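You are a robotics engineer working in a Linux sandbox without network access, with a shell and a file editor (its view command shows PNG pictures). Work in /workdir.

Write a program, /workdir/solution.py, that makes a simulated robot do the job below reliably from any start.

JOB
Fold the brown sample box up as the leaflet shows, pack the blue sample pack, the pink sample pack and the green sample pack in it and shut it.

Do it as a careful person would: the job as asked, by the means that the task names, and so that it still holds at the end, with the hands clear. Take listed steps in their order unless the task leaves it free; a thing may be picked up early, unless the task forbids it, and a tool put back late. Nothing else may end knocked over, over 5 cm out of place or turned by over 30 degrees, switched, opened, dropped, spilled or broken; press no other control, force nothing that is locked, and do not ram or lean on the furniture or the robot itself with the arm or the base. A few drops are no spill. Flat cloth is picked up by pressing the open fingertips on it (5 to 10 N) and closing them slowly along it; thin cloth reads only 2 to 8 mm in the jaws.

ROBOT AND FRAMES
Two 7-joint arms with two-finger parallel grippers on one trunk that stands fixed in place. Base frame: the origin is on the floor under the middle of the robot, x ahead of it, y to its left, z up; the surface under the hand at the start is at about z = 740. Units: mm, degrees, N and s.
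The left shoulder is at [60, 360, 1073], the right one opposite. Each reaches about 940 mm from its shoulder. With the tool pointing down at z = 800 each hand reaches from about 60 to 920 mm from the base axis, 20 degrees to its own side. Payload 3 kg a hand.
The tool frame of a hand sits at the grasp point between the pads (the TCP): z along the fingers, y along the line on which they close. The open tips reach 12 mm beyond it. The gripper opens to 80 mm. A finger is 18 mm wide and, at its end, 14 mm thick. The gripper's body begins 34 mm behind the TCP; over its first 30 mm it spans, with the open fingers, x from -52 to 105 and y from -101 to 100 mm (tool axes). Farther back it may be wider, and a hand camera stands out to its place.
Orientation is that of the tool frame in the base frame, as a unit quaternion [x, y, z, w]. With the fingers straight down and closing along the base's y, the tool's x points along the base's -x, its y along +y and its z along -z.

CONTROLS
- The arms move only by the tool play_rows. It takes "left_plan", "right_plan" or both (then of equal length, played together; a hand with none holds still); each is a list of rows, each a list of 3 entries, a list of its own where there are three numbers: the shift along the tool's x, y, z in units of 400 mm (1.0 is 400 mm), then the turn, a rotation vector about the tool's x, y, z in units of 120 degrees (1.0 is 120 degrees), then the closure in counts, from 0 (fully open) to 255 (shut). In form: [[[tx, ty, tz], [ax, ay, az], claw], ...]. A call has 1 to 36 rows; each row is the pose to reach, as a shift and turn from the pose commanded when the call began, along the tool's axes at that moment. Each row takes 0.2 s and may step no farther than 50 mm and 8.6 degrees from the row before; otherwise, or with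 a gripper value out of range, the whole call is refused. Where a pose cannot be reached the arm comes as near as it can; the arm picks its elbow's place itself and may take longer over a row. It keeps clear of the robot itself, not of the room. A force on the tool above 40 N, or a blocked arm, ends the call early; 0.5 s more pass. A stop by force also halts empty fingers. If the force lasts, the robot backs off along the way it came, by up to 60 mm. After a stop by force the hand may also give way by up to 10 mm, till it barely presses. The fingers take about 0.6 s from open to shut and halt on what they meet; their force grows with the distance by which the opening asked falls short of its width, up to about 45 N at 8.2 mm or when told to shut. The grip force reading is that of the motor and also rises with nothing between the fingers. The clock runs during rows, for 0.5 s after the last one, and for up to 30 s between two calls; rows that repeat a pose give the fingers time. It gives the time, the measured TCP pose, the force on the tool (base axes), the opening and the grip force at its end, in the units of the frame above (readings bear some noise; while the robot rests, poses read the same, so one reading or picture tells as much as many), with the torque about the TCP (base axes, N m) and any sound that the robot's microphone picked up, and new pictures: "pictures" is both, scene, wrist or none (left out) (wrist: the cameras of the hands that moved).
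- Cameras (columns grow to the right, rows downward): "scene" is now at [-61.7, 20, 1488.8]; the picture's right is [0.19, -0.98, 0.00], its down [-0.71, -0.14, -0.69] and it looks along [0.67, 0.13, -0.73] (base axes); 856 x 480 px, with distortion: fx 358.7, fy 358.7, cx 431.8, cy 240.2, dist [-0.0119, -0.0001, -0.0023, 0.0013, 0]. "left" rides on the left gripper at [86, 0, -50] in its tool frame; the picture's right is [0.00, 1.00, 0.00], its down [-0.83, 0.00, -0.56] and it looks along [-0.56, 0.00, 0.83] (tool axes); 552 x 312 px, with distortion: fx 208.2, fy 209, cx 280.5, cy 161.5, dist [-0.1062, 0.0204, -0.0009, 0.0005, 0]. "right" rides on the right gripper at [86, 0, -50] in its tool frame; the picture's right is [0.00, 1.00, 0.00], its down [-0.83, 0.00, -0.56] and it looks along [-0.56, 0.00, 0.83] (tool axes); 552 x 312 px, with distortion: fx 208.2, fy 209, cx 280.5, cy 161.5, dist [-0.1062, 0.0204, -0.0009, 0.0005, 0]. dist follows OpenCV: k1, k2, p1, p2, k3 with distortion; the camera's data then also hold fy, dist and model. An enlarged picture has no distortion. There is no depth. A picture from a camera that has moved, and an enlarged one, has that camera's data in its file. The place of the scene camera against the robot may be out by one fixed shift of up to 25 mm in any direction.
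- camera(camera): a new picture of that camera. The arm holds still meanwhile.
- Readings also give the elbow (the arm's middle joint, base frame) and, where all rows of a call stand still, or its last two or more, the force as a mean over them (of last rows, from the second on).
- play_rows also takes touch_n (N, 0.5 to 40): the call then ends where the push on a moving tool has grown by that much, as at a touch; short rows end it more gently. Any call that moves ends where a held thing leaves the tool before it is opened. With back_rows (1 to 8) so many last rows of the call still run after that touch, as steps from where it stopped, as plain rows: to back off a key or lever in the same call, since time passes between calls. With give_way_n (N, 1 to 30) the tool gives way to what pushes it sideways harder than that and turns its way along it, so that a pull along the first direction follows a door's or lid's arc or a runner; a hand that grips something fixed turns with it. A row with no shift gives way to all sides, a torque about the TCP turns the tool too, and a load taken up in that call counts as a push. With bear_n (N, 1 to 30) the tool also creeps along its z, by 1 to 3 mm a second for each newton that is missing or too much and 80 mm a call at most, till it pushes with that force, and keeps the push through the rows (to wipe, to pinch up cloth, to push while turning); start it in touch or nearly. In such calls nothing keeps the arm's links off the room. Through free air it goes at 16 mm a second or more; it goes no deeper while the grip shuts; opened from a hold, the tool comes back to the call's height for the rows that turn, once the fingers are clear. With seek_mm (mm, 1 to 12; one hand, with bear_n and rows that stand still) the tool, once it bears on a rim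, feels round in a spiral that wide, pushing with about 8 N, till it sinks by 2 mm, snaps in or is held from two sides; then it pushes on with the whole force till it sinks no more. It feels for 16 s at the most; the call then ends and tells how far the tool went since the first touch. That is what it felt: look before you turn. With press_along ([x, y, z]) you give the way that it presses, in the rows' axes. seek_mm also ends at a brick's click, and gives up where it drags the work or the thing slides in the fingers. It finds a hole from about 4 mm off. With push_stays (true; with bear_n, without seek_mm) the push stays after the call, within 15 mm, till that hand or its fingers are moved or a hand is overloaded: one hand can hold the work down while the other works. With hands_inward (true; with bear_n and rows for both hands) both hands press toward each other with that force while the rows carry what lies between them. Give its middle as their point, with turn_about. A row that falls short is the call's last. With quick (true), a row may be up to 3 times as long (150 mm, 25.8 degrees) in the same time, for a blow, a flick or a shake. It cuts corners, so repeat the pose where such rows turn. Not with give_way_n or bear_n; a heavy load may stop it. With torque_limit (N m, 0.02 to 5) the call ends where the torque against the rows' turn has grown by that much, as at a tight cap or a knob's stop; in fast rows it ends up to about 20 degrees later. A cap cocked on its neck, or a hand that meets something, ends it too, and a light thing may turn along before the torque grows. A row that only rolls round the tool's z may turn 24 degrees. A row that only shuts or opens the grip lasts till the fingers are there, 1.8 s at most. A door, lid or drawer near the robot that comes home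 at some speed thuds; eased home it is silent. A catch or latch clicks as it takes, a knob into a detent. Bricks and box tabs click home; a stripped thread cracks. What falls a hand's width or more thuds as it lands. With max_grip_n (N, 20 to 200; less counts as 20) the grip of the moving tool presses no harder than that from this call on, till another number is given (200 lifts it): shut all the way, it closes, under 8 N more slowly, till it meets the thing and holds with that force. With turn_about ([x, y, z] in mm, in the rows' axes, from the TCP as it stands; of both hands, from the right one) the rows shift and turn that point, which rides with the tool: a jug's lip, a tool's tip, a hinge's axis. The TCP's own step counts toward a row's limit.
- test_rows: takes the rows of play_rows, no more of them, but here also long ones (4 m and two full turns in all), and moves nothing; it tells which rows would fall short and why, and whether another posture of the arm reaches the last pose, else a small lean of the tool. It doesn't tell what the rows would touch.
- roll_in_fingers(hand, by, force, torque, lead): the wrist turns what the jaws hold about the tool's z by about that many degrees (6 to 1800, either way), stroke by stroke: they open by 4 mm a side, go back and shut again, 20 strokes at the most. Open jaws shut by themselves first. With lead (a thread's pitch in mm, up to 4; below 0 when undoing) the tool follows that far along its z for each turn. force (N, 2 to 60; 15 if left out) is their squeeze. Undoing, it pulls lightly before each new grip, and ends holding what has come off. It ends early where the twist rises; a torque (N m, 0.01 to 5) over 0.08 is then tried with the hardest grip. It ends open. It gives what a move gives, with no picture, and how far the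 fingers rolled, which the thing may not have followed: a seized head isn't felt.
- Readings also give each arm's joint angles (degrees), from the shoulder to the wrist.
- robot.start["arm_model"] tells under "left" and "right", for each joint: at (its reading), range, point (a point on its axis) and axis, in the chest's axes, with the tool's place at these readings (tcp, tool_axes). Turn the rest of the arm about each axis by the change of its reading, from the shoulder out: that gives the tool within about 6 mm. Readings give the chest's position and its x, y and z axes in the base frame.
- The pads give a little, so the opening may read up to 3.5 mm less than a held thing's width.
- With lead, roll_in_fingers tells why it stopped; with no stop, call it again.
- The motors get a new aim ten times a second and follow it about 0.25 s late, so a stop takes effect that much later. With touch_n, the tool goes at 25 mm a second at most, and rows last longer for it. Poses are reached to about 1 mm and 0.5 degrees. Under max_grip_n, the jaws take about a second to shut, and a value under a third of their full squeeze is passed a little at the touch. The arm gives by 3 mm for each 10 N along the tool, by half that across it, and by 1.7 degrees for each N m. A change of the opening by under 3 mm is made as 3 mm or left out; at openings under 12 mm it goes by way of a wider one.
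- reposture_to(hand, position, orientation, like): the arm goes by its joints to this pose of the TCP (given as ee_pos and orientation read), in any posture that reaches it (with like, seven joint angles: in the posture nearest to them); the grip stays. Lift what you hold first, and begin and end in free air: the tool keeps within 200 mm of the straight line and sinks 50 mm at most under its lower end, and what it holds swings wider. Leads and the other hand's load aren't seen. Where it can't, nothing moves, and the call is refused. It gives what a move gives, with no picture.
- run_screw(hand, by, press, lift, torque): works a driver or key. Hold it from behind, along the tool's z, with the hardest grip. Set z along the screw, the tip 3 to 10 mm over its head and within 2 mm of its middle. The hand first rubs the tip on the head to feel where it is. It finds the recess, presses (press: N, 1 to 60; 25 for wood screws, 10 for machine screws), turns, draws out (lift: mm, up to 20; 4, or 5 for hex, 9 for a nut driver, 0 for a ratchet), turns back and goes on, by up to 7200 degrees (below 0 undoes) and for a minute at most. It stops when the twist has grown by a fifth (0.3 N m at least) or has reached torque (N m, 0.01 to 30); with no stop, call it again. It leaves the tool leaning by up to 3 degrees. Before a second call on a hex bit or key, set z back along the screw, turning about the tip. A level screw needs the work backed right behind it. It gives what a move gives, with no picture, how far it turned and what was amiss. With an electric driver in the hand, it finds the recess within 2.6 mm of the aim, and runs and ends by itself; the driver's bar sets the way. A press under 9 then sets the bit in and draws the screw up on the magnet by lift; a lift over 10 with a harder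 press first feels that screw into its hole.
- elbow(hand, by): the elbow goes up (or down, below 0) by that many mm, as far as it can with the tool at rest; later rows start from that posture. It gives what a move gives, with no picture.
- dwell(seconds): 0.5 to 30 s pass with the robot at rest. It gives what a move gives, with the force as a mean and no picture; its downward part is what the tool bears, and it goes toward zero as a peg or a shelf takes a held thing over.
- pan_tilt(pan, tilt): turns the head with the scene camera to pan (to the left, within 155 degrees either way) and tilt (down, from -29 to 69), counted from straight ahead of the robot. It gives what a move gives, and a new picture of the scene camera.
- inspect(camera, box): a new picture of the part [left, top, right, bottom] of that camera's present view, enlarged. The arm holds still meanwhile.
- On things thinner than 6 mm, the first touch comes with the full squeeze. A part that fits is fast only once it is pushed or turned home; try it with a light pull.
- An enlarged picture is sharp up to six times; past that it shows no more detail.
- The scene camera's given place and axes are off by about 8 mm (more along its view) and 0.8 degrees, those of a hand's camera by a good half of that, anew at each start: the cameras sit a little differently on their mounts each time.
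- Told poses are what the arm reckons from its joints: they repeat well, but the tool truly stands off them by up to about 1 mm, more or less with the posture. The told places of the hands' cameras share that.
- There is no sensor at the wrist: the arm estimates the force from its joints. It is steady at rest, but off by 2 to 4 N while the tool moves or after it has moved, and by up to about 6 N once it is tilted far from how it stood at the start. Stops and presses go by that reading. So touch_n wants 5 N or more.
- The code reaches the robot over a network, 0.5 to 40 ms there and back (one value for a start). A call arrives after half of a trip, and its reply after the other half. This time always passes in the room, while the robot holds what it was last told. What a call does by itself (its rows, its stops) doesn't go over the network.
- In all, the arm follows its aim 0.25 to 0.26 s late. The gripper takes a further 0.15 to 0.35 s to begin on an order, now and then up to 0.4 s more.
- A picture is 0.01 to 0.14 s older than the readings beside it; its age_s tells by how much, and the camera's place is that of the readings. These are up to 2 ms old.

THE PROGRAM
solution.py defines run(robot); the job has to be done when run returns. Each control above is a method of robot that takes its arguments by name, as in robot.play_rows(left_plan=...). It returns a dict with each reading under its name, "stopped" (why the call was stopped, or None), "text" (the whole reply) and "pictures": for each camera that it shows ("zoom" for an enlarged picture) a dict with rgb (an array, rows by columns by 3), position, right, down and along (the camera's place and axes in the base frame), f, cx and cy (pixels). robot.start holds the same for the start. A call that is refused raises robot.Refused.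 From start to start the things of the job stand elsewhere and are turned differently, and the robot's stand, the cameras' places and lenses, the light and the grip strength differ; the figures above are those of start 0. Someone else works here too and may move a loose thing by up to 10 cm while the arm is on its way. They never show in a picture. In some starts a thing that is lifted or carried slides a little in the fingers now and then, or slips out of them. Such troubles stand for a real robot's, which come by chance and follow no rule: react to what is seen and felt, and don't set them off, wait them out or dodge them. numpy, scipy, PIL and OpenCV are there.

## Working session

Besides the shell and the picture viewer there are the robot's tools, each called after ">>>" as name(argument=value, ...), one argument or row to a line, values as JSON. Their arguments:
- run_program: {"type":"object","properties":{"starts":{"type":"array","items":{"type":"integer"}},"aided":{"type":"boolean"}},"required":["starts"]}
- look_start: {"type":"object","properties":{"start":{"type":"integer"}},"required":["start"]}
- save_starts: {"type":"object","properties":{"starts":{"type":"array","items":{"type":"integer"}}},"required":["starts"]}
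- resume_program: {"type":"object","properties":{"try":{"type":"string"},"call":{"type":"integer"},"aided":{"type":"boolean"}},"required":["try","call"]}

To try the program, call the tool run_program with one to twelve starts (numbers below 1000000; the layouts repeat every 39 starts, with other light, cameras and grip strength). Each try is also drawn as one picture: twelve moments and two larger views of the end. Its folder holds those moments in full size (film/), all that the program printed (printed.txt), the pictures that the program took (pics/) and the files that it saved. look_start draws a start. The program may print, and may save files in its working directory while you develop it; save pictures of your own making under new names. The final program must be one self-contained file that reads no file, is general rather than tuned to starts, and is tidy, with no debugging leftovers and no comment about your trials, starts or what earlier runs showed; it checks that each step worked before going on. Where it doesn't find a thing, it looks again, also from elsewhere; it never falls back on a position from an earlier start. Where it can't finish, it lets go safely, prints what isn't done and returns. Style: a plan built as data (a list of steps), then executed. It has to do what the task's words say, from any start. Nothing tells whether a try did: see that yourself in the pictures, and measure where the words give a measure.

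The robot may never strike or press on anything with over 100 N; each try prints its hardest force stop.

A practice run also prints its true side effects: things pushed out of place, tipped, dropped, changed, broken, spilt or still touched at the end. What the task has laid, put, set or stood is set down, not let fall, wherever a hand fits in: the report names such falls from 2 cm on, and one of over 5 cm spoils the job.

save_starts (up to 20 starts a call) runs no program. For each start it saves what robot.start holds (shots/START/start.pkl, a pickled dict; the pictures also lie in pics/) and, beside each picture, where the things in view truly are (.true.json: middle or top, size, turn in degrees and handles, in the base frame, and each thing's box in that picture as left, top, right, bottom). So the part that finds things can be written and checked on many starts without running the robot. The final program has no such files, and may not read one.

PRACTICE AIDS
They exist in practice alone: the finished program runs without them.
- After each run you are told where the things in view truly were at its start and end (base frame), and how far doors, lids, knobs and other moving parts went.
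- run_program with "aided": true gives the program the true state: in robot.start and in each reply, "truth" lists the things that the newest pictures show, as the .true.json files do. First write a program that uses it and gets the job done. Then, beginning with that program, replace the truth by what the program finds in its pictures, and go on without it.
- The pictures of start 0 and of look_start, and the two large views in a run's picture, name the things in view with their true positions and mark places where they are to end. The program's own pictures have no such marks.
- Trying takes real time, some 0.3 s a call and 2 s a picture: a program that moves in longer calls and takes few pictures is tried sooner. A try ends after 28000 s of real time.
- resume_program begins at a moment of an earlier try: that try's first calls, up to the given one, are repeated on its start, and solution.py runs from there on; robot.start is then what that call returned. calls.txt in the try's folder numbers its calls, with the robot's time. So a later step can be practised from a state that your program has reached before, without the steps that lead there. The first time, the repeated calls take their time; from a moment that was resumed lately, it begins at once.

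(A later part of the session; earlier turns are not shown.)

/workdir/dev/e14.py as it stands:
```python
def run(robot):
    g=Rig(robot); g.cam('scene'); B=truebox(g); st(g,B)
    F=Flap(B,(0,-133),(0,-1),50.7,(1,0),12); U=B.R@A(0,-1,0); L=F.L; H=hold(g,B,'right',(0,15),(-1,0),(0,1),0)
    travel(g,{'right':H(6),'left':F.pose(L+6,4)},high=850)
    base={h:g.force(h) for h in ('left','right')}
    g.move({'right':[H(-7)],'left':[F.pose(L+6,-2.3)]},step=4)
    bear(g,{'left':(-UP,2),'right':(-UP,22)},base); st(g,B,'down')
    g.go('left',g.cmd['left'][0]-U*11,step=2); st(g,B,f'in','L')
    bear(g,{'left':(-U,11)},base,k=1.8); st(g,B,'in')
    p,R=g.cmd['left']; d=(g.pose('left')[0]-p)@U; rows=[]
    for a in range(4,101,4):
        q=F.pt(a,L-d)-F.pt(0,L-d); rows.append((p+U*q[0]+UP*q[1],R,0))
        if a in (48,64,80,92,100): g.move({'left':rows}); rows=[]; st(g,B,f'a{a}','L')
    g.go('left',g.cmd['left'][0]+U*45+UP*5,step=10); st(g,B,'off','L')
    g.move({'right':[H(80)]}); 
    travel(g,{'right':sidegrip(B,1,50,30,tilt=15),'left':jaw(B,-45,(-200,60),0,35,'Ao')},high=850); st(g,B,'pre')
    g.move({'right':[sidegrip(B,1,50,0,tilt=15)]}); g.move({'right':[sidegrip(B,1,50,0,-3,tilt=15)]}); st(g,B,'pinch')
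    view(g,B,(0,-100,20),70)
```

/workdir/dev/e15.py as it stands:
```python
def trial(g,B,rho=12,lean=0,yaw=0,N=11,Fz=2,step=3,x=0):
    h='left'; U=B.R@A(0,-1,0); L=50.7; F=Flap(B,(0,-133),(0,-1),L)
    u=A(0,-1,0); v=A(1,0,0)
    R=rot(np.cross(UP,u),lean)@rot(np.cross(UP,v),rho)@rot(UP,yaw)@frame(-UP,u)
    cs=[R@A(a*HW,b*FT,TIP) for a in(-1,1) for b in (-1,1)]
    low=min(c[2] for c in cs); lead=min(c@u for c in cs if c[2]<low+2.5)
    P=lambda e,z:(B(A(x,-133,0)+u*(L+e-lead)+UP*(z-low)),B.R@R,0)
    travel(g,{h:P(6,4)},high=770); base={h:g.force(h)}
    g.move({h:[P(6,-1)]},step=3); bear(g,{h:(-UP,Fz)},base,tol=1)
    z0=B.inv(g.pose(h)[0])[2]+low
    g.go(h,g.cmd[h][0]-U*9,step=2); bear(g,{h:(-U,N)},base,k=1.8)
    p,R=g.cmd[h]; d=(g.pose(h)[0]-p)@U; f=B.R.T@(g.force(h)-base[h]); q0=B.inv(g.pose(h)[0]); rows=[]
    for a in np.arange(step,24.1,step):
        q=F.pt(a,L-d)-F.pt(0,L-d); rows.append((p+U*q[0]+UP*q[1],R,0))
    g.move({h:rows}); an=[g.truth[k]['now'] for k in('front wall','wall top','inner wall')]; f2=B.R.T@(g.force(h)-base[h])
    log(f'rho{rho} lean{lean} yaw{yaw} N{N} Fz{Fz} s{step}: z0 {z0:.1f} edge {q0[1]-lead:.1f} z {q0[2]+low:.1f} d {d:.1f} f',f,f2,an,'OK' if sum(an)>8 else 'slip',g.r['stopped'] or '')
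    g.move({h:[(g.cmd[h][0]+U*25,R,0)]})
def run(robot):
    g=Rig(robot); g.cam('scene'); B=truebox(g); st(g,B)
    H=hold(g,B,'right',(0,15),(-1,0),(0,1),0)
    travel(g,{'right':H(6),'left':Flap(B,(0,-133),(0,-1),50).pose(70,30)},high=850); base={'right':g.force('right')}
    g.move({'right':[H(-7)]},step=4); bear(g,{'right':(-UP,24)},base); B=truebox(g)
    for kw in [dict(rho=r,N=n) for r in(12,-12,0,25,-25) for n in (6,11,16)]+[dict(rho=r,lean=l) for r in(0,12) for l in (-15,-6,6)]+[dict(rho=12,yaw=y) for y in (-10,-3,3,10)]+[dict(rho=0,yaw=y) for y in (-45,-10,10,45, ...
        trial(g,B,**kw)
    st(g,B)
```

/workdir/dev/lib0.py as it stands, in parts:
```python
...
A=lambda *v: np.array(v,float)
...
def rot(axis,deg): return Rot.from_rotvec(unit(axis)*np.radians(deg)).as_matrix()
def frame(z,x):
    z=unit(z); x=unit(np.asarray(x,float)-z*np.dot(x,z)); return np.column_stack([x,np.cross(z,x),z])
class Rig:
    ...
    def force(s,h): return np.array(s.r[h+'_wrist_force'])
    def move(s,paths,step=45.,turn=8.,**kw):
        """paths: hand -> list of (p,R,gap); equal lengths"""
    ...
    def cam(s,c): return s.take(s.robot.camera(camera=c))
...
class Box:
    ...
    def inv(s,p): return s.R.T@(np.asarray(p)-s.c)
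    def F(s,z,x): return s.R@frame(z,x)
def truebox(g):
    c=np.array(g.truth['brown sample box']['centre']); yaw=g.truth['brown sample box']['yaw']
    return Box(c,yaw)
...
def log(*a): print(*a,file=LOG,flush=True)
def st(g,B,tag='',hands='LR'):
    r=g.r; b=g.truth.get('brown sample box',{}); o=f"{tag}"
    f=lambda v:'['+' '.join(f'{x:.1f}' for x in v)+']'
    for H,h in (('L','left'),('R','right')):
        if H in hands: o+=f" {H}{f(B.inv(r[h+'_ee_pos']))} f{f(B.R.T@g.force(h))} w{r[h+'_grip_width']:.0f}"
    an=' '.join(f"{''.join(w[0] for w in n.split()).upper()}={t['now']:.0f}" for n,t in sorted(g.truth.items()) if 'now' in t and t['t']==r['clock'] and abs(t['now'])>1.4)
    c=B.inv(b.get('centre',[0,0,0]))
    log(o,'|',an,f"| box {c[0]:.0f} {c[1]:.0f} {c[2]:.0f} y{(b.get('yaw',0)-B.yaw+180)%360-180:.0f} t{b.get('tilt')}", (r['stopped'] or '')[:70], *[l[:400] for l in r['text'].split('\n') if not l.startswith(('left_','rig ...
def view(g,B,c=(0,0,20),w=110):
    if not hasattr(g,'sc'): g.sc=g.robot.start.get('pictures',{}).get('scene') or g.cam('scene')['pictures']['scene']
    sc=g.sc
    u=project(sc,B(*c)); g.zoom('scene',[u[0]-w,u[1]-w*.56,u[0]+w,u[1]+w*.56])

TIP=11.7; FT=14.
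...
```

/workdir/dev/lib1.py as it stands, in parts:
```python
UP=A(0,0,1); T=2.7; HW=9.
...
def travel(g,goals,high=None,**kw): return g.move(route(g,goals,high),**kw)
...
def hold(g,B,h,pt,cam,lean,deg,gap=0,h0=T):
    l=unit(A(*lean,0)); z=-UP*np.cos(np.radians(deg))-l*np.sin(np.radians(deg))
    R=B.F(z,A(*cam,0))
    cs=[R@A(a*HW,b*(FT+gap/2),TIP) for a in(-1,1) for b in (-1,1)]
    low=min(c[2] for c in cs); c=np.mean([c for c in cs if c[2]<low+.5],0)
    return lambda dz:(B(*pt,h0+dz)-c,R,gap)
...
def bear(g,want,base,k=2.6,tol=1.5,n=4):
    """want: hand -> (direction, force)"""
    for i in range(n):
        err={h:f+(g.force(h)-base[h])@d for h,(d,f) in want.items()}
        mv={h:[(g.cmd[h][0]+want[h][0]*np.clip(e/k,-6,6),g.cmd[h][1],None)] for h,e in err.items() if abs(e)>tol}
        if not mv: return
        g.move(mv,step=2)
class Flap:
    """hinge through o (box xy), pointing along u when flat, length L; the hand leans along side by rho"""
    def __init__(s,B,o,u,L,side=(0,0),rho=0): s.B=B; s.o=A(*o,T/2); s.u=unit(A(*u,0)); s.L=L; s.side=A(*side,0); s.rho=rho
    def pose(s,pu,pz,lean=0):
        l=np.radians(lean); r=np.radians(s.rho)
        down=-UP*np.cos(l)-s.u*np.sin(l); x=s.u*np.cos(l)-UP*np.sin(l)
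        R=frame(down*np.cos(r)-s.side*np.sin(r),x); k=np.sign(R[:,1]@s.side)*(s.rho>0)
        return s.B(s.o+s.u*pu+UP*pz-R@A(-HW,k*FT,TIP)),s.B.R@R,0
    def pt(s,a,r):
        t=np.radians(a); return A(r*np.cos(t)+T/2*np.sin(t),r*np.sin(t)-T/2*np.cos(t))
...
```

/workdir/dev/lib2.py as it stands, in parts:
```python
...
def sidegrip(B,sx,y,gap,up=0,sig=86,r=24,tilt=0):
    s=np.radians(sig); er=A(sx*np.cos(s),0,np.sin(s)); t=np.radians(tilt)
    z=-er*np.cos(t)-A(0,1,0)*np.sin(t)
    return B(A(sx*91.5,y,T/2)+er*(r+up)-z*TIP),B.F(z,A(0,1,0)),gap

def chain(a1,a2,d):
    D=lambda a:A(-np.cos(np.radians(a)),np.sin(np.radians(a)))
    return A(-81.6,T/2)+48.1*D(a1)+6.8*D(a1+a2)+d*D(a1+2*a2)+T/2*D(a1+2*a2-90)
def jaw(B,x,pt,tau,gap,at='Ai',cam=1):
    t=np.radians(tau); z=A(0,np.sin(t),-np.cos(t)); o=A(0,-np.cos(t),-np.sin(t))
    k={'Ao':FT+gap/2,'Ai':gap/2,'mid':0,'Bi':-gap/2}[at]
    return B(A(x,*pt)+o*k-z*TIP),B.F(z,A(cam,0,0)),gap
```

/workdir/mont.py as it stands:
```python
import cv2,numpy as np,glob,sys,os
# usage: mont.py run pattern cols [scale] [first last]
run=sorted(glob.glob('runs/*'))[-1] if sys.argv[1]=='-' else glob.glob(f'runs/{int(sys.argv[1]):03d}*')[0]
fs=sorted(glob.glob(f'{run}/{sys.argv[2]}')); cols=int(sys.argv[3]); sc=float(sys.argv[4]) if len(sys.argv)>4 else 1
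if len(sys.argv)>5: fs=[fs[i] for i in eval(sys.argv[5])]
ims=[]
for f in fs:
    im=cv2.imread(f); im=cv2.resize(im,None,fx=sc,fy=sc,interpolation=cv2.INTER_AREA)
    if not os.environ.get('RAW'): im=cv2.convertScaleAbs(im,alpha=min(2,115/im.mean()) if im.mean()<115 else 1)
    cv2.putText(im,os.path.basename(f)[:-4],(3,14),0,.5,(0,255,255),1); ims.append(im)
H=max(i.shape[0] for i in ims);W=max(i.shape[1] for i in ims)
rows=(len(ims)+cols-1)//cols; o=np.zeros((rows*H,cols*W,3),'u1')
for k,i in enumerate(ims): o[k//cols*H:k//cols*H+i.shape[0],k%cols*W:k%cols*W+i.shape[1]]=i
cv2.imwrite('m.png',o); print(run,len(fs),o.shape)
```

>>> resume_program(
  try="027_start30",
  call=70,
  aided=true,
)

```text
start 30: the program ran to its end; ended at 478 s after 250 calls; force stops 0; side effects: sample box is still touched; picture: runs/031_start30/film.png
truly, at the start (base frame, mm): brown sample box middle [572.0, -144.0, 741.0], turned 167.0 degrees; blue sample pack middle [436.0, 266.0, 749.0], turned 95.0 degrees; brown sample box inside top [572.0, -146.0, 743.0], turned 167.0 degrees; pink sample pack middle [534.0, 167.0, 749.0], turned -6.0 degrees; green sample pack middle [673.0, 184.0, 749.0], turned -93.0 degrees; brown sample box right side middle [459.0, -119.0, 741.0], turned to 0.0 degrees (shut 90.0, open 0.0); brown sample box back wall middle [549.0, -248.0, 741.0], turned to -0.0 degrees (shut 90.0, open 0.0); brown sample box right back ear middle [436.0, -221.0, 741.0], turned to 0.0 degrees (shut 90.0, open 0.0); brown sample box front wall middle [596.0, -41.0, 741.0], turned to -0.0 degrees (shut 90.0, open 0.0); brown sample box right front ear middle [483.0, -14.0, 741.0], turned to -0.0 degrees (shut 90.0, open 0.0); brown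 sample box left side middle [685.0, -170.0, 741.0], turned to 0.0 degrees (shut 90.0, open 0.0); brown sample box wall top middle [602.0, -15.0, 741.0], turned to -0.0 degrees (shut 90.0, open 0.0); brown sample box left back ear middle [662.0, -273.0, 741.0], turned to 0.0 degrees (shut 90.0, open 0.0); brown sample box lid middle [527.0, -346.0, 741.0], turned to 0.0 degrees (shut 90.0, open 0.0); brown sample box right lid wing middle [423.0, -325.0, 741.0], turned to 0.0 degrees (shut 90.0, open 0.0); brown sample box inner wall middle [608.0, 12.0, 741.0], turned to 0.0 degrees (shut 90.0, open 0.0)
truly, at the end (base frame, mm): brown sample box middle [575.0, -147.0, 741.0], turned 165.0 degrees; blue sample pack middle [436.0, 266.0, 749.0], turned 95.0 degrees; brown sample box inside top [574.0, -149.0, 743.0], turned 165.0 degrees; pink sample pack middle [534.0, 167.0, 749.0], turned -6.0 degrees; green sample pack middle [673.0, 184.0, 749.0], turned -93.0 degrees; brown sample box inner wall middle [616.0, 7.0, 742.0], turned to 0.7 degrees (shut 90.0, open 0.0); brown sample box wall top middle [609.0, -19.0, 742.0], turned to 0.5 degrees (shut 90.0, open 0.0); brown sample box back wall middle [547.0, -249.0, 741.0], turned to 0.2 degrees (shut 90.0, open 0.0); brown sample box left side middle [668.0, -172.0, 765.0], turned to 79.2 degrees (shut 90.0, open 0.0); brown sample box left back ear middle [621.0, -245.0, 770.0], turned to 80.7 degrees (shut 90.0, open 0.0); brown sample box right side middle [482.0, -122.0, 765.0], turned to 78.3 degrees (shut 90.0, open 0.0); brown sample box right back ear middle [485.0, -209.0, 770.0], turned to 80.0 degrees (shut 90.0, open 0.0); brown sample box front wall middle [602.0, -45.0, 741.0], turned to -0.0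 degrees (shut 90.0, open 0.0); brown sample box left front ear middle [662.0, -84.0, 770.0], turned to 80.0 degrees (shut 90.0, open 0.0); brown sample box right front ear middle [531.0, -49.0, 771.0], turned to 79.8 degrees (shut 90.0, open 0.0); brown sample box lid middle [521.0, -346.0, 742.0], turned to -0.2 degrees (shut 90.0, open 0.0)
truly, parts that move: brown sample box right side turns from 90 (shut) to 0 (open) degrees: 0 at the start, 0 to 78.6 on the way, 78.3 at the end; brown sample box back wall turns from 90 (shut) to 0 (open) degrees: -0 at the start, -0 to 0.2 on the way, 0.2 at the end; brown sample box right back ear turns from 90 (shut) to 0 (open) degrees: 0 at the start, 0 to 80.3 on the way, 80 at the end; brown sample box front wall turns from 90 (shut) to 0 (open) degrees: -0 at the start, -0.2 to 6.8 on the way, -0 at the end; brown sample box right front ear turns from 90 (shut) to 0 (open) degrees: -0 at the start, -0 to 80.1 on the way, 79.8 at the end; brown sample box left side turns from 90 (shut) to 0 (open) degrees: 0 at the start, 0 to 79.4 on the way, 79.2 at the end; brown sample box wall top turns from 90 (shut) to 0 (open) degrees: -0 at the start, -0.1 to 8.8 on the way, 0.5 at the end; brown sample box left back ear turns from 90 (shut) to 0 (open) degrees: 0 at the start, 0 to 81 on the way, 80.7 at the end
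```

```bash
cd /workdir; ./L
```

```text
 L[255.1 -602.8 191.3] f[-1.0 0.4 -0.4] w0 R[14.9 367.4 189.8] f[1.5 1.6 1.1] w20 |  | box 0 0 2 y0 t0  taken
rho12 lean0 yaw0 N6 Fz2 s3: z0 0.3 edge -181.7 z 0.1 d 1.9 f [-0.6 -6.7  4.2] [-1.3 -8.3  2.5] [5.5, 5.2, 4.7] OK 
rho12 lean0 yaw0 N11 Fz2 s3: z0 0.1 edge -181.6 z 0.0 d 3.6 f [  1.6 -11.3   5.3] [ 0.8  0.9 -1.7] [0.9, 1.0, 1.1] slip 
rho12 lean0 yaw0 N16 Fz2 s3: z0 0.1 edge -180.8 z -0.1 d 7.2 f [  1.  -15.7   6.8] [ -1.5 -14.6   1.4] [2.3, 8.8, 8.5] OK 
rho-12 lean0 yaw0 N6 Fz2 s3: z0 0.1 edge -180.8 z -0.1 d 1.0 f [ 1.4 -6.4  2.2] [ 2.7 -6.6  0.3] [5.7, 4.7, 4.2] OK 
rho-12 lean0 yaw0 N11 Fz2 s3: z0 0.1 edge -180.9 z 0.0 d 3.6 f [ 4.2 -9.6  5.2] [-0.1  0.9 -2.4] [0.8, 1.0, 1.1] slip 
rho-12 lean0 yaw0 N16 Fz2 s3: z0 -0.1 edge -181.1 z -0.1 d 6.3 f [  0.8 -15.4   5.1] [-1.7  1.  -0.9] [0.0, -0.1, 0.0] slip 
rho0 lean0 yaw0 N6 Fz2 s3: z0 0.3 edge -180.8 z 0.3 d 1.2 f [-0.3 -4.9  3.1] [-0.6  0.5  1.1] [0.6, 1.3, 1.1] slip 
rho0 lean0 yaw0 N11 Fz2 s3: z0 0.2 edge -181.3 z 0.3 d 3.5 f [  4.5 -10.4   3. ] [  0.9 -12.2   0.7] [5.8, 6.6, 6.0] OK 
rho0 lean0 yaw0 N16 Fz2 s3: z0 0.4 edge -181.1 z 0.4 d 6.0 f [  3.3 -15.7   2.5] [  1.5 -15.4   0.2] [3.7, 8.0, 7.6] OK 
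rho25 lean0 yaw0 N6 Fz2 s3: z0 0.1 edge -180.9 z -0.0 d 1.7 f [ 3.4 -6.4  1.2] [ 1.9 -6.2  0. ] [6.8, 5.2, 4.5] OK 
rho25 lean0 yaw0 N11 Fz2 s3: z0 -0.1 edge -180.7 z 0.1 d 3.8 f [  2.1 -10.7   4.5] [  0.5 -11.6  -0.9] [5.5, 5.7, 5.1] OK 
rho25 lean0 yaw0 N16 Fz2 s3: z0 0.3 edge -180.2 z 0.1 d 6.5 f [  5.3 -16.1   3.9] [  1.9 -14.6   1.9] [4.2, 6.7, 6.2] OK 
rho-25 lean0 yaw0 N6 Fz2 s3: z0 -0.2 edge -180.9 z -0.1 d 1.6 f [ 0.  -5.5  4.6] [-1.3 -5.9 -0.5] [6.4, 5.2, 4.6] OK 
rho-25 lean0 yaw0 N11 Fz2 s3: z0 -0.3 edge -180.6 z 0.1 d 3.7 f [  0.5 -11.    5.5] [ -1.8 -11.9   0.7] [5.6, 5.0, 4.4] OK 
rho-25 lean0 yaw0 N16 Fz2 s3: z0 -0.1 edge -180.2 z 0.1 d 5.5 f [  2.9 -15.8   6.4] [  0.6 -14.1   1.5] [3.9, 7.3, 6.8] OK 
rho0 lean-15 yaw0 N11 Fz2 s3: z0 -0.0 edge -181.8 z 0.2 d 2.4 f [  2.5 -10.7   2.5] [  4.9 -13.3  -1.5] [5.1, 6.5, 5.9] OK 
rho0 lean-6 yaw0 N11 Fz2 s3: z0 0.3 edge -181.3 z 0.4 d 4.7 f [  1.7 -10.9   2.8] [-0.4 -1.8 -0.4] [0.7, 0.8, 0.9] slip 
rho0 lean6 yaw0 N11 Fz2 s3: z0 0.2 edge -180.9 z 0.3 d 2.9 f [  3.2 -12.3   4. ] [  2.3 -14.5   0. ] [4.4, 8.1, 7.6] OK 
rho12 lean-15 yaw0 N11 Fz2 s3: z0 -0.1 edge -181.5 z 0.0 d 3.6 f [  0.  -10.    3.2] [  1.  -10.5   0.9] [4.0, 6.3, 5.9] OK 
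rho12 lean-6 yaw0 N11 Fz2 s3: z0 -0.0 edge -181.3 z 0.1 d 4.0 f [  4.9 -10.6   3.8] [ 2.4 -1.1  1.2] [0.0, 0.1, 0.3] slip 
rho12 lean6 yaw0 N11 Fz2 s3: z0 0.1 edge -180.5 z -0.1 d 3.7 f [  0.5 -10.7   5.6] [-2.5  0.5 -0.4] [0.3, 0.0, 0.2] slip 
rho12 lean0 yaw-10 N11 Fz2 s3: z0 0.2 edge -182.7 z 0.7 d 2.0 f [ -0.3 -10.2   3.7] [-5.6 -9.4 -0.9] [5.0, 5.6, 5.2] OK 
rho12 lean0 yaw-3 N11 Fz2 s3: z0 0.1 edge -181.7 z -0.0 d 3.8 f [  1.7 -10.4   5. ] [  0.1 -10.1  -0.3] [3.6, 5.7, 5.4] OK 
rho12 lean0 yaw3 N11 Fz2 s3: z0 0.3 edge -180.4 z 0.1 d 4.7 f [  1.2 -10.5   1.8] [ 1.6  0.8 -0.8] [0.2, 0.1, 0.3] slip 
rho12 lean0 yaw10 N11 Fz2 s3: z0 0.1 edge -180.0 z 0.2 d 3.0 f [  1.6 -10.4   2.2] [  2.5 -10.6   1.4] [5.7, 6.0, 5.4] OK 
rho0 lean0 yaw-45 N11 Fz2 s3: z0 0.3 edge -179.4 z 0.4 d 4.2 f [  3.4 -10.5   3.7] [  1.4 -13.    2.4] [4.2, 7.3, 6.8] OK 
rho0 lean0 yaw-10 N11 Fz2 s3: z0 0.2 edge -179.6 z 0.4 d 3.8 f [  3.1 -10.7   4.4] [ 0.8 -9.9  3. ] [4.2, 7.2, 6.7] OK 
rho0 lean0 yaw10 N11 Fz2 s3: z0 0.4 edge -179.9 z 0.2 d 3.2 f [  0.2 -11.4   3.5] [  2.4 -10.3  -0.9] [4.7, 6.0, 5.4] OK 
rho0 lean0 yaw45 N11 Fz2 s3: z0 0.3 edge -179.5 z 0.3 d 3.1 f [  4.2 -10.6   0.9] [-0.1 -9.4  1.2] [5.5, 5.9, 5.3] OK 
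rho0 lean0 yaw90 N11 Fz2 s3: z0 0.3 edge -180.2 z 0.2 d 2.7 f [ 3.  -9.7  2.7] [ 1.1 -8.5 -0.8] [5.9, 5.2, 4.6] OK 
rho12 lean0 yaw0 N11 Fz6 s3: z0 0.0 edge -181.1 z -0.1 d 3.8 f [  2.1 -10.8   5.6] [-0.3 -0.7 -0.7] [0.1, 0.4, 0.6] slip 
rho12 lean0 yaw0 N11 Fz2 s8: z0 0.4 edge -181.1 z 0.0 d 4.2 f [  0.8 -11.2   1. ] [ 0.8 -0.  -1.4] [0.7, 0.9, 1.0] slip 
rho12 lean0 yaw0 N11 Fz2 s1.5: z0 0.1 edge -181.1 z 0.1 d 3.7 f [  2.  -12.2   2.5] [ -0.1 -11.6   1. ] [4.9, 7.6, 7.0] OK 
 L[0.8 -206.6 33.6] f[-3.7 0.6 -1.8] w0 R[-1.1 16.1 15.0] f[-0.8 6.2 22.0] w0 | LBE=81 LFE=80 LS=79 RBE=80 RFE=80 RS=78 | box -1 1 1 y-1 t0 
```

```bash
cd /workdir; python3 - <<'EOF'
s=open('dev/lib1.py').read()
s=s.replace("def __init__(s,B,o,u,L,side=(0,0),rho=0): s.B=B;","def __init__(s,B,o,u,L,side=(0,0),rho=0,psi=20): s.psi=psi; s.B=B;")
s=s.replace("""        R=frame(down*np.cos(r)-s.side*np.sin(r),x); k=np.sign(R[:,1]@s.side)*(s.rho>0)
""","""        R=frame(down*np.cos(r)-s.side*np.sin(r),x); k=np.sign(R[:,1]@s.side); R=R@rot(UP,k*s.psi)
""")
open('dev/lib1.py','w').write(s)
s=open('dev/e15.py').read()
a=s.index("    for kw in"); 
s=s[:a]+'''    F=Flap(B,(0,-133),(0,-1),50.7,(1,0),12); p,R,_=F.pose(50,0); log(B.R.T@R,[B.inv(p+R@A(a*HW,b*FT,TIP)) for a in(-1,1) for b in (-1,1)])
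    for kw in [dict(rho=r,yaw=y,N=n) for r,y in((12,20),(-12,-20),(0,20),(12,35)) for n in (4,7,10,14)]:
        trial(g,B,**kw)
    st(g,B)
'''
open('dev/e15.py','w').write(s)
EOF
./mk e15
```

```text
(no output)
```

>>> resume_program(
  try="027_start30",
  call=70,
  aided=true,
)

```text
start 30: the program ran to its end; ended at 306 s after 114 calls; force stops 0; side effects: sample box is still touched; picture: runs/032_start30/film.png
truly, at the start (base frame, mm): brown sample box middle [572.0, -144.0, 741.0], turned 167.0 degrees; blue sample pack middle [436.0, 266.0, 749.0], turned 95.0 degrees; brown sample box inside top [572.0, -146.0, 743.0], turned 167.0 degrees; pink sample pack middle [534.0, 167.0, 749.0], turned -6.0 degrees; green sample pack middle [673.0, 184.0, 749.0], turned -93.0 degrees; brown sample box right side middle [459.0, -119.0, 741.0], turned to 0.0 degrees (shut 90.0, open 0.0); brown sample box back wall middle [549.0, -248.0, 741.0], turned to -0.0 degrees (shut 90.0, open 0.0); brown sample box right back ear middle [436.0, -221.0, 741.0], turned to 0.0 degrees (shut 90.0, open 0.0); brown sample box front wall middle [596.0, -41.0, 741.0], turned to -0.0 degrees (shut 90.0, open 0.0); brown sample box right front ear middle [483.0, -14.0, 741.0], turned to -0.0 degrees (shut 90.0, open 0.0); brown sample box left side middle [685.0, -170.0, 741.0], turned to 0.0 degrees (shut 90.0, open 0.0); brown sample box wall top middle [602.0, -15.0, 741.0], turned to -0.0 degrees (shut 90.0, open 0.0); brown sample box left back ear middle [662.0, -273.0, 741.0], turned to 0.0 degrees (shut 90.0, open 0.0); brown sample box lid middle [527.0, -346.0, 741.0], turned to 0.0 degrees (shut 90.0, open 0.0); brown sample box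 right lid wing middle [423.0, -325.0, 741.0], turned to 0.0 degrees (shut 90.0, open 0.0); brown sample box inner wall middle [608.0, 12.0, 741.0], turned to 0.0 degrees (shut 90.0, open 0.0)
truly, at the end (base frame, mm): brown sample box middle [575.0, -147.0, 741.0], turned 166.0 degrees; blue sample pack middle [436.0, 266.0, 749.0], turned 95.0 degrees; brown sample box inside top [575.0, -148.0, 743.0], turned 166.0 degrees; pink sample pack middle [534.0, 167.0, 749.0], turned -6.0 degrees; green sample pack middle [673.0, 184.0, 749.0], turned -93.0 degrees; brown sample box inner wall middle [615.0, 8.0, 744.0], turned to 1.3 degrees (shut 90.0, open 0.0); brown sample box wall top middle [608.0, -18.0, 742.0], turned to 1.2 degrees (shut 90.0, open 0.0); brown sample box back wall middle [549.0, -249.0, 741.0], turned to 0.1 degrees (shut 90.0, open 0.0); brown sample box left side middle [668.0, -170.0, 765.0], turned to 79.3 degrees (shut 90.0, open 0.0); brown sample box left back ear middle [622.0, -244.0, 770.0], turned to 80.9 degrees (shut 90.0, open 0.0); brown sample box right side middle [482.0, -123.0, 765.0], turned to 78.5 degrees (shut 90.0, open 0.0); brown sample box right back ear middle [486.0, -209.0, 770.0], turned to 80.1 degrees (shut 90.0, open 0.0); brown sample box front wall middle [601.0, -44.0, 742.0], turned to 0.8 degrees (shut 90.0, open 0.0); brown sample box left front ear middle [661.0, -83.0, 770.0], turned to 80.2 degrees (shut 90.0, open 0.0); brown sample box right front ear middle [530.0, -49.0, 771.0], turned to 80.0 degrees (shut 90.0, open 0.0); brown sample box lid middle [524.0, -346.0, 742.0], turned to -0.1 degrees (shut 90.0, open 0.0)
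truly, parts that move: brown sample box right side turns from 90 (shut) to 0 (open) degrees: 0 at the start, 0 to 78.6 on the way, 78.5 at the end; brown sample box back wall turns from 90 (shut) to 0 (open) degrees: -0 at the start, -0 to 0.1 on the way, 0.1 at the end; brown sample box right back ear turns from 90 (shut) to 0 (open) degrees: 0 at the start, 0 to 80.3 on the way, 80.1 at the end; brown sample box front wall turns from 90 (shut) to 0 (open) degrees: -0 at the start, -0.2 to 7.6 on the way, 0.8 at the end; brown sample box right front ear turns from 90 (shut) to 0 (open) degrees: -0 at the start, -0 to 80.1 on the way, 80 at the end; brown sample box left side turns from 90 (shut) to 0 (open) degrees: 0 at the start, 0 to 79.4 on the way, 79.3 at the end; brown sample box wall top turns from 90 (shut) to 0 (open) degrees: -0 at the start, -0.1 to 7.3 on the way, 1.2 at the end; brown sample box left back ear turns from 90 (shut) to 0 (open) degrees: 0 at the start, 0 to 81 on the way, 80.9 at the end
```

```bash
cd /workdir; ./L
```

```text
 L[255.1 -602.8 191.3] f[-1.0 0.4 -0.4] w0 R[14.9 367.4 189.8] f[1.5 1.6 1.1] w20 |  | box 0 0 2 y0 t0  taken
[[ 0.3 -0.9 -0.2]
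 [-0.9 -0.3 -0. ]
 [-0.1  0.2 -1. ]] [array([   0. , -183. ,    1.3]), array([ -25.7, -192.6,    6.8]), array([   6. , -199.9,    0.1]), array([ -19.7, -209.5,    5.5])]
rho12 lean0 yaw20 N4 Fz2 s3: z0 0.9 edge -180.7 z 0.8 d 1.0 f [-0.8 -3.7  3.6] [-0.  -3.7  3.3] [6.8, 5.1, 4.5] OK 
rho12 lean0 yaw20 N7 Fz2 s3: z0 -0.0 edge -181.1 z 0.1 d 2.0 f [ 0.6 -7.9  1.4] [ 0.8 -6.2 -2.1] [6.0, 5.1, 4.5] OK 
rho12 lean0 yaw20 N10 Fz2 s3: z0 0.2 edge -180.8 z 0.2 d 3.2 f [ 4.7 -9.2  2.5] [ 0.7 -9.   1.9] [5.9, 6.1, 5.5] OK 
rho12 lean0 yaw20 N14 Fz2 s3: z0 0.1 edge -180.7 z 0.1 d 4.1 f [  2.6 -13.6   2.2] [  0.2 -10.4   1.2] [4.3, 6.5, 5.9] OK 
rho-12 lean0 yaw-20 N4 Fz2 s3: z0 0.1 edge -181.4 z 0.2 d -0.4 f [ 0.9 -3.3  1.7] [ 0.5 -3.  -1.3] [7.6, 5.0, 4.3] OK 
rho-12 lean0 yaw-20 N7 Fz2 s3: z0 0.4 edge -181.4 z 0.5 d 0.7 f [-1.2 -5.7  0.3] [-1.7 -5.8  0.5] [7.4, 5.4, 4.7] OK 
rho-12 lean0 yaw-20 N10 Fz2 s3: z0 0.2 edge -181.0 z -0.1 d 2.9 f [  3.8 -10.    4.9] [-1.5 -9.3  0.8] [5.3, 6.3, 5.7] OK 
rho-12 lean0 yaw-20 N14 Fz2 s3: z0 0.2 edge -180.5 z -0.2 d 4.7 f [  4.3 -12.7   4.4] [  3.4 -10.6   3.6] [3.5, 7.3, 6.9] OK 
rho0 lean0 yaw20 N4 Fz2 s3: z0 0.4 edge -181.3 z 0.3 d -0.3 f [ 1.6 -5.5  5.1] [ 0.2 -7.1  0.4] [7.2, 4.8, 4.1] OK 
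rho0 lean0 yaw20 N7 Fz2 s3: z0 0.1 edge -181.5 z 0.3 d 0.8 f [ 3.6 -5.9  2.5] [ 1.8 -5.8 -0.8] [6.9, 5.1, 4.4] OK 
rho0 lean0 yaw20 N10 Fz2 s3: z0 0.4 edge -180.9 z 0.3 d 3.8 f [ 3.8 -9.3  3.4] [  0.6 -10.5  -0.1] [5.4, 5.9, 5.3] OK 
rho0 lean0 yaw20 N14 Fz2 s3: z0 0.3 edge -180.7 z 0.4 d 5.5 f [  2.2 -13.    2.5] [  1.5 -13.1   1.4] [4.4, 6.7, 6.2] OK 
rho12 lean0 yaw35 N4 Fz2 s3: z0 0.5 edge -181.3 z 0.5 d 0.6 f [-1.1 -3.6  1.8] [ 0.4 -5.9  1.7] [7.2, 4.8, 4.2] OK 
rho12 lean0 yaw35 N7 Fz2 s3: z0 0.2 edge -180.8 z 0.3 d 2.0 f [-0.6 -6.8  1.8] [ 1.  -3.9 -0.2] [6.8, 5.3, 4.7] OK 
rho12 lean0 yaw35 N10 Fz2 s3: z0 0.1 edge -180.6 z 0.1 d 4.7 f [  5.9 -10.3   4.3] [ 3.2 -9.3  1.8] [4.2, 6.7, 6.2] OK 
rho12 lean0 yaw35 N14 Fz2 s3: z0 -0.0 edge -180.3 z 0.1 d 5.2 f [  3.9 -12.8   4.4] [-1.3 -0.4  1.3] [0.8, 1.2, 1.3] slip 
 L[1.7 -210.0 33.7] f[0.1 0.1 -1.8] w0 R[-1.0 16.0 15.0] f[-1.4 4.5 22.1] w0 | LBE=81 LFE=80 LS=79 RBE=80 RFE=80 RS=78 | box -1 1 1 y0 t0 
```

```bash
cd /workdir; python3 - <<'EOF'
s=open('dev/lib1.py').read()
a=s.index("        l=np.radians(lean); r=np.radians(s.rho)"); b=s.index("        return s.B(s.o+s.u*pu")
s=s[:a]+'''        R=frame(-UP,s.u); k=np.sign(R[:,1]@s.side)
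        R=rot(np.cross(UP,s.u),lean)@R@rot(UP,k*s.psi)@rot((1,0,0),k*s.rho)
'''+s[b:]
open('dev/lib1.py','w').write(s)
s=open('dev/e14.py').read()
s=s.replace("-U*11,step=2","-U*9,step=2").replace("(-U,11)","(-U,8)")
s=s.replace("    travel(g,{'right':H(6)","    p,R,_=F.pose(50,0); log([B.inv(p+R@A(a*HW,b*FT,TIP)) for a in(-1,1) for b in (-1,1)])\n    travel(g,{'right':H(6)")
open('dev/e14.py','w').write(s)
EOF
./mk e14
```

```text
(no output)
```

>>> resume_program(
  try="027_start30",
  call=70,
  aided=true,
)

```text
start 30: the program ran to its end; ended at 188 s after 16 calls; force stops 0; side effects: sample box right side is still touched; picture: runs/033_start30/film.png
truly, at the start (base frame, mm): brown sample box middle [572.0, -144.0, 741.0], turned 167.0 degrees; blue sample pack middle [436.0, 266.0, 749.0], turned 95.0 degrees; brown sample box inside top [572.0, -146.0, 743.0], turned 167.0 degrees; pink sample pack middle [534.0, 167.0, 749.0], turned -6.0 degrees; green sample pack middle [673.0, 184.0, 749.0], turned -93.0 degrees; brown sample box right side middle [459.0, -119.0, 741.0], turned to 0.0 degrees (shut 90.0, open 0.0); brown sample box back wall middle [549.0, -248.0, 741.0], turned to -0.0 degrees (shut 90.0, open 0.0); brown sample box right back ear middle [436.0, -221.0, 741.0], turned to 0.0 degrees (shut 90.0, open 0.0); brown sample box front wall middle [596.0, -41.0, 741.0], turned to -0.0 degrees (shut 90.0, open 0.0); brown sample box right front ear middle [483.0, -14.0, 741.0], turned to -0.0 degrees (shut 90.0, open 0.0); brown sample box left side middle [685.0, -170.0, 741.0], turned to 0.0 degrees (shut 90.0, open 0.0); brown sample box wall top middle [602.0, -15.0, 741.0], turned to -0.0 degrees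 (shut 90.0, open 0.0); brown sample box left back ear middle [662.0, -273.0, 741.0], turned to 0.0 degrees (shut 90.0, open 0.0); brown sample box lid middle [527.0, -346.0, 741.0], turned to 0.0 degrees (shut 90.0, open 0.0); brown sample box right lid wing middle [423.0, -325.0, 741.0], turned to 0.0 degrees (shut 90.0, open 0.0); brown sample box inner wall middle [608.0, 12.0, 741.0], turned to 0.0 degrees (shut 90.0, open 0.0)
truly, at the end (base frame, mm): brown sample box middle [574.0, -147.0, 741.0], turned 166.0 degrees; blue sample pack middle [436.0, 266.0, 749.0], turned 95.0 degrees; brown sample box inside top [573.0, -148.0, 743.0], turned 166.0 degrees; pink sample pack middle [534.0, 167.0, 749.0], turned -6.0 degrees; green sample pack middle [673.0, 184.0, 749.0], turned -93.0 degrees; brown sample box right back ear middle [489.0, -211.0, 767.0], turned to 80.2 degrees (shut 90.0, open 0.0); brown sample box right side middle [483.0, -124.0, 766.0], turned to 86.0 degrees (shut 90.0, open 0.0); brown sample box inner wall middle [611.0, 1.0, 762.0], turned to 1.0 degrees (shut 90.0, open 0.0); brown sample box back wall middle [548.0, -249.0, 741.0], turned to 0.1 degrees (shut 90.0, open 0.0); brown sample box wall top middle [606.0, -18.0, 744.0], turned to 41.3 degrees (shut 90.0, open 0.0); brown sample box right front ear middle [532.0, -50.0, 767.0], turned to 80.0 degrees (shut 90.0, open 0.0); brown sample box front wall middle [600.0, -44.0, 742.0], turned to 0.2 degrees (shut 90.0, open 0.0); brown sample box left front ear middle [660.0, -82.0, 770.0], turned to 80.2 degrees (shut 90.0, open 0.0); brown sample box right lid wing middle [420.0, -324.0, 742.0], turned to 0.1 degrees (shut 90.0, open 0.0); brown sample box lid middle [523.0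, -347.0, 742.0], turned to -0.1 degrees (shut 90.0, open 0.0); brown sample box left side middle [667.0, -170.0, 765.0], turned to 79.3 degrees (shut 90.0, open 0.0)
truly, parts that move: brown sample box right side turns from 90 (shut) to 0 (open) degrees: 0 at the start, 0 to 86.1 on the way, 86 at the end; brown sample box back wall turns from 90 (shut) to 0 (open) degrees: -0 at the start, -0 to 0.1 on the way, 0.1 at the end; brown sample box right back ear turns from 90 (shut) to 0 (open) degrees: 0 at the start, 0 to 80.3 on the way, 80.2 at the end; brown sample box front wall turns from 90 (shut) to 0 (open) degrees: -0 at the start, -0.2 to 7.2 on the way, 0.2 at the end; brown sample box right front ear turns from 90 (shut) to 0 (open) degrees: -0 at the start, -0 to 80.1 on the way, 80 at the end; brown sample box left side turns from 90 (shut) to 0 (open) degrees: 0 at the start, 0 to 79.4 on the way, 79.3 at the end; brown sample box wall top turns from 90 (shut) to 0 (open) degrees: -0 at the start, -0.1 to 86 on the way, 41.3 at the end; brown sample box left back ear turns from 90 (shut) to 0 (open) degrees: 0 at the start, 0 to 81 on the way, 80.9 at the end
```

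```bash
cd /workdir; ./L | sed 's/LBE=8. LFE=80 //; s/RBE=80 RFE=80//'; tail -2 runs/033*/calls.txt
```

```text
 L[255.1 -602.8 191.3] f[-1.0 0.4 -0.4] w0 R[14.9 367.4 189.8] f[1.5 1.6 1.1] w20 |  | box 0 0 2 y0 t0  taken
[array([   0. , -183. ,    1.4]), array([ -25.7, -192.4,    7.2]), array([   6.2, -199.9,    1.4]), array([ -19.6, -209.3,    7.2])]
down L[-6.3 -201.2 14.5] f[0.3 0.8 0.4] w0 R[-0.5 15.0 15.1] f[3.1 7.5 22.6] w0 | LS=79  RS=79 | box -1 -1 1 y0 t0 
in L[-6.6 -194.7 14.5] f[-0.9 -4.3 1.5] w0 | LS=79  RS=79 | box -1 -1 1 y0 t0 
in L[-6.6 -194.7 14.5] f[-0.9 -4.3 1.5] w0 R[-0.6 14.9 15.1] f[3.1 7.6 22.9] w0 | LS=79  RS=79 | box -1 -1 1 y0 t0 
a48 L[-7.0 -182.0 51.2] f[1.9 -12.4 2.5] w0 | FW=7 IW=15 LS=79  RS=79 WT=16 | box -1 -1 1 y0 t0 
a64 L[-7.1 -168.7 59.1] f[1.1 -5.8 4.9] w0 | IW=15 LS=79  RS=79 WT=46 | box -1 -1 1 y0 t0 
a80 L[-6.8 -154.0 64.5] f[-1.1 -4.6 4.9] w0 | IW=14 LS=79  RS=79 WT=66 | box -1 -1 1 y0 t0 
a92 L[-6.6 -143.5 64.5] f[-0.7 -0.7 3.1] w0 | IW=12 LS=79  RS=79 WT=79 | box -1 -1 1 y0 t0 
a100 L[-6.7 -136.8 64.9] f[3.4 -1.9 2.0] w0 | IW=12 LS=79  RS=79 WT=86 | box -1 -1 1 y0 t0 
off L[-6.3 -180.8 68.8] f[0.9 1.5 -0.2] w0 | LS=79  RS=79 WT=41 | box -1 -1 1 y0 t0 
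pre L[-44.1 -230.6 72.5] f[0.5 0.1 0.3] w35 R[93.4 53.4 36.0] f[0.0 -0.1 1.0] w30 |  RS=79 WT=41 | box -1 -1 1 y0 t0 
pinch L[-44.0 -230.6 72.6] f[0.4 0.1 0.2] w35 R[93.4 53.4 36.2] f[0.7 1.0 9.0] w3 |  RS=86 WT=41 | box -1 -0 1 y0 t0 
85 188.0 s play_rows
86 188.0 s inspect
```

```bash
cd /workdir; cat > dev/e16.py <<'EOF'
def run(robot):
    g=Rig(robot); g.cam('scene'); B=truebox(g); st(g,B)
    F=Flap(B,(0,-81.6),(0,-1),102.1,(1,0),12); U=B.R@A(0,-1,0); L=F.L; H=hold(g,B,'right',(0,35),(-1,0),(0,1),0)
    travel(g,{'right':H(6),'left':F.pose(L+6,4)},high=850)
    base={h:g.force(h) for h in ('left','right')}
    g.move({'right':[H(-7)],'left':[F.pose(L+6,-2.3)]},step=4)
    bear(g,{'left':(-UP,2),'right':(-UP,22)},base); st(g,B,'down')
    g.go('left',g.cmd['left'][0]-U*9,step=2)
    bear(g,{'left':(-U,7)},base,k=1.8); st(g,B,'in','L')
    p,R=g.cmd['left']; d=(g.pose('left')[0]-p)@U; rows=[]
    for a in range(2,67,2):
        q=F.pt(a,L-d-min(a/10,1.5))-F.pt(0,L-d); rows.append((p+U*q[0]+UP*q[1],R,0))
        if a in (20,40,66): g.move({'left':rows}); rows=[]; st(g,B,f'a{a}','L')
    g.go('left',g.cmd['left'][0]+U*75+UP*5,step=15); st(g,B,'off','L')
    g.move({'right':[H(80)]}); X=-45; G=35
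    J=lambda pt,tau,at,gap=G:jaw(B,X,pt,tau,gap,at)
    travel(g,{'right':sidegrip(B,1,50,30,tilt=15),'left':J((-195,32),0,'Ao')},high=870)
    g.move({'right':[sidegrip(B,1,50,0,tilt=15)]}); g.move({'right':[sidegrip(B,1,50,0,-3,tilt=15)]}); st(g,B,'pinch')
    def go(tag,rows): g.move({'left':rows},step=8); st(g,B,tag,'L')
    go('raise',[J(chain(a,0,47)-A(0,12),0,'Ao') for a in (30,40,50,60)])
    go('up',[J(chain(a,b,37),t,'Ao') for a,b,t in ((68,3,5),(78,5,10),(91,7,20))])
    go('over',[J(chain(92,b,37),20,'Ao') for b in (12,17,22)])
    go('over2',[J(chain(92,b,38),20,'Ao') for b in (27,33)])
    go('flat',[J(chain(91,b,25),20,'Ai') for b in (38,43,47)]); view(g,B,(0,-70,40),60)
    go('down',[J((-83.5,z),t,'Bi') for z,t in ((34,16),(30,11))])
    go('down',[J((-83.5,z),t,'Bi') for z,t in ((25,5),(20,0))]); view(g,B,(0,-70,40),60)
    go('pinch1',[J((-83.5,17),0,'Bi',22)]*3)
    go('pinch2',[J((-78.2,15),0,'mid',0)]*5); view(g,B,(0,-70,40),60)
    go('open',[J((-78.2,15),0,'mid',40)]*4)
    g.move({'left':[J((-78.2,80),0,'mid',40)]}); st(g,B,'away','L'); view(g,B,(0,-70,40),60)
EOF
./mk e16
```

```text
(no output)
```

>>> resume_program(
  try="027_start30",
  call=70,
  aided=true,
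)

```text
start 30: the program ran to its end; ended at 207 s after 30 calls; force stops 0; side effects: sample box right side is still touched; picture: runs/034_start30/film.png
truly, at the start (base frame, mm): brown sample box middle [572.0, -144.0, 741.0], turned 167.0 degrees; blue sample pack middle [436.0, 266.0, 749.0], turned 95.0 degrees; brown sample box inside top [572.0, -146.0, 743.0], turned 167.0 degrees; pink sample pack middle [534.0, 167.0, 749.0], turned -6.0 degrees; green sample pack middle [673.0, 184.0, 749.0], turned -93.0 degrees; brown sample box right side middle [459.0, -119.0, 741.0], turned to 0.0 degrees (shut 90.0, open 0.0); brown sample box back wall middle [549.0, -248.0, 741.0], turned to -0.0 degrees (shut 90.0, open 0.0); brown sample box right back ear middle [436.0, -221.0, 741.0], turned to 0.0 degrees (shut 90.0, open 0.0); brown sample box front wall middle [596.0, -41.0, 741.0], turned to -0.0 degrees (shut 90.0, open 0.0); brown sample box right front ear middle [483.0, -14.0, 741.0], turned to -0.0 degrees (shut 90.0, open 0.0); brown sample box left side middle [685.0, -170.0, 741.0], turned to 0.0 degrees (shut 90.0, open 0.0); brown sample box wall top middle [602.0, -15.0, 741.0], turned to -0.0 degrees (shut 90.0, open 0.0); brown sample box left back ear middle [662.0, -273.0, 741.0], turned to 0.0 degrees (shut 90.0, open 0.0); brown sample box lid middle [527.0, -346.0, 741.0], turned to 0.0 degrees (shut 90.0, open 0.0); brown sample box right lid wing middle [423.0, -325.0, 741.0], turned to 0.0 degrees (shut 90.0, open 0.0); brown sample box inner wall middle [608.0, 12.0, 741.0], turned to 0.0 degrees (shut 90.0, open 0.0)
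truly, at the end (base frame, mm): brown sample box middle [574.0, -145.0, 741.0], turned 166.0 degrees; blue sample pack middle [436.0, 266.0, 749.0], turned 95.0 degrees; brown sample box inside top [573.0, -147.0, 743.0], turned 166.0 degrees; pink sample pack middle [534.0, 167.0, 749.0], turned -6.0 degrees; green sample pack middle [673.0, 184.0, 749.0], turned -93.0 degrees; brown sample box right back ear middle [489.0, -210.0, 767.0], turned to 80.2 degrees (shut 90.0, open 0.0); brown sample box right side middle [483.0, -123.0, 766.0], turned to 85.8 degrees (shut 90.0, open 0.0); brown sample box inner wall middle [595.0, -56.0, 798.0], turned to 60.0 degrees (shut 90.0, open 0.0); brown sample box left front ear middle [658.0, -80.0, 770.0], turned to 80.5 degrees (shut 90.0, open 0.0); brown sample box wall top middle [600.0, -36.0, 782.0], turned to 37.7 degrees (shut 90.0, open 0.0); brown sample box front wall middle [596.0, -51.0, 760.0], turned to 51.1 degrees (shut 90.0, open 0.0); brown sample box back wall middle [549.0, -248.0, 742.0], turned to 0.1 degrees (shut 90.0, open 0.0); brown sample box left side middle [667.0, -167.0, 765.0], turned to 80.2 degrees (shut 90.0, open 0.0); brown sample box right front ear middle [530.0, -51.0, 768.0], turned to 83.9 degrees (shut 90.0, open 0.0); brown sample box right lid wing middle [422.0, -324.0, 742.0], turned to 0.2 degrees (shut 90.0, open 0.0); brown sample box lid middle [525.0, -345.0, 742.0], turned to -0.1 degrees (shut 90.0, open 0.0)
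truly, parts that move: brown sample box right side turns from 90 (shut) to 0 (open) degrees: 0 at the start, 0 to 88 on the way, 85.8 at the end; brown sample box back wall turns from 90 (shut) to 0 (open) degrees: -0 at the start, -0 to 0.2 on the way, 0.1 at the end; brown sample box right back ear turns from 90 (shut) to 0 (open) degrees: 0 at the start, 0 to 80.3 on the way, 80.2 at the end; brown sample box front wall turns from 90 (shut) to 0 (open) degrees: -0 at the start, -0.2 to 90.8 on the way, 51.1 at the end; brown sample box right front ear turns from 90 (shut) to 0 (open) degrees: -0 at the start, -0 to 95.7 on the way, 83.9 at the end; brown sample box left side turns from 90 (shut) to 0 (open) degrees: 0 at the start, 0 to 88.3 on the way, 80.2 at the end; brown sample box wall top turns from 90 (shut) to 0 (open) degrees: -0 at the start, -0.1 to 69.6 on the way, 37.7 at the end; brown sample box left back ear turns from 90 (shut) to 0 (open) degrees: 0 at the start, 0 to 81 on the way, 80.8 at the end
```

```bash
cd /workdir; ./L | sed 's/LBE=8. //; s/RBE=80 //'; tail -2 runs/034*/calls.txt;  python3 mont.py - 'pics/*zoom.png' 2 .7
```

```text
 L[255.1 -602.8 191.3] f[-1.0 0.4 -0.4] w0 R[14.9 367.4 189.8] f[1.5 1.6 1.1] w20 |  | box 0 0 2 y0 t0  taken
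down L[-6.6 -201.0 14.5] f[0.2 0.1 -0.3] w0 R[-1.1 34.6 15.3] f[1.8 6.2 23.3] w0 | LFE=80 LS=79 RFE=80 RS=79 | box -1 -1 1 y0 t0 
in L[-6.3 -194.4 14.3] f[0.7 -3.6 1.4] w0 | LFE=80 LS=79 RFE=80 RS=79 | box -1 -1 1 y0 t0 
a20 L[-6.1 -188.1 47.5] f[0.8 -5.4 -0.3] w0 | FW=13 IW=6 LFE=80 LS=79 RFE=80 RS=79 WT=8 | box -1 -1 1 y0 t0 
a40 L[-6.0 -169.7 79.3] f[-2.0 -3.6 -0.4] w0 | FW=32 IW=8 LFE=80 LS=79 RFE=80 RS=79 WT=9 | box -1 -1 1 y0 t0 
a66 L[-6.1 -133.5 107.0] f[-0.3 -0.4 -1.6] w0 | FW=59 IW=8 LFE=81 LS=79 RFE=81 RS=78 WT=9 | box -1 -1 1 y0 t0 
off L[-6.3 -208.0 111.8] f[1.8 0.3 0.4] w0 | FW=24 LFE=80 LS=79 RFE=80 RS=78 | box -1 -1 1 y0 t0 
pinch L[-44.3 -225.3 44.7] f[1.4 1.2 -1.6] w35 R[93.6 53.0 36.6] f[1.7 3.3 7.7] w3 | FW=24 LFE=80 RFE=80 RS=86 | box -1 -1 1 y0 t0 
raise L[-44.7 -165.3 91.6] f[-2.5 -3.8 1.5] w34 | FW=51 IW=7 LFE=80 RFE=84 RS=86 WT=8 | box -1 1 1 y-1 t0 
up L[-43.9 -104.3 93.9] f[-1.1 -2.0 -2.9] w35 | FW=90 IW=6 LFE=91 LS=77 RFE=90 RS=86 WT=7 | box -1 1 2 y-1 t0 
over L[-44.3 -85.5 85.5] f[0.9 -2.4 1.6] w35 | FW=91 IW=13 LFE=95 LS=77 RFE=93 RS=86 WT=26 | box -1 2 1 y-1 t0 
over2 L[-44.1 -74.6 73.6] f[-0.5 -2.7 1.8] w35 | FW=91 IW=14 LFE=99 LS=80 RFE=96 RS=86 WT=46 | box -1 2 1 y-1 t0 
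flat L[-43.9 -69.8 63.4] f[-1.1 -1.4 4.3] w35 | FW=91 IW=13 LFE=102 LS=84 RFE=96 RS=86 WT=64 | box -1 2 1 y-1 t0 
down L[-44.6 -67.0 50.6] f[1.9 -1.8 7.3] w35 | FW=91 IW=45 LFE=94 LS=87 RFE=95 RS=87 WT=68 | box -2 1 1 y-1 t0 
down L[-44.0 -63.5 36.6] f[-0.7 -0.6 3.4] w36 | FW=89 IW=69 LFE=92 LS=87 RFE=92 RS=87 WT=68 | box -2 1 1 y-1 t0 
pinch1 L[-43.6 -71.3 31.4] f[-1.8 -0.6 2.4] w24 | FW=89 IW=89 LFE=90 LS=87 RFE=90 RS=87 WT=67 | box -1 -0 1 y0 t0 
pinch2 L[-43.7 -77.7 29.7] f[-0.1 -1.7 5.1] w9 | FW=90 IW=110 LFE=90 LS=88 RFE=90 RS=88 WT=70 | box -1 -0 1 y-1 t0 
open L[-43.3 -77.3 30.6] f[0.0 1.6 2.1] w40 | FW=88 IW=95 LFE=89 LS=87 RFE=89 RS=87 WT=58 | box -1 -1 1 y0 t0 
away L[-43.8 -77.4 92.9] f[-0.0 0.1 -0.9] w40 | FW=51 IW=60 LFE=80 LS=80 RFE=84 RS=86 WT=38 | box -0 -2 1 y0 t0 
99 207.2 s play_rows
100 207.2 s inspect
runs/034_start30 4 (670, 1198, 3)
```

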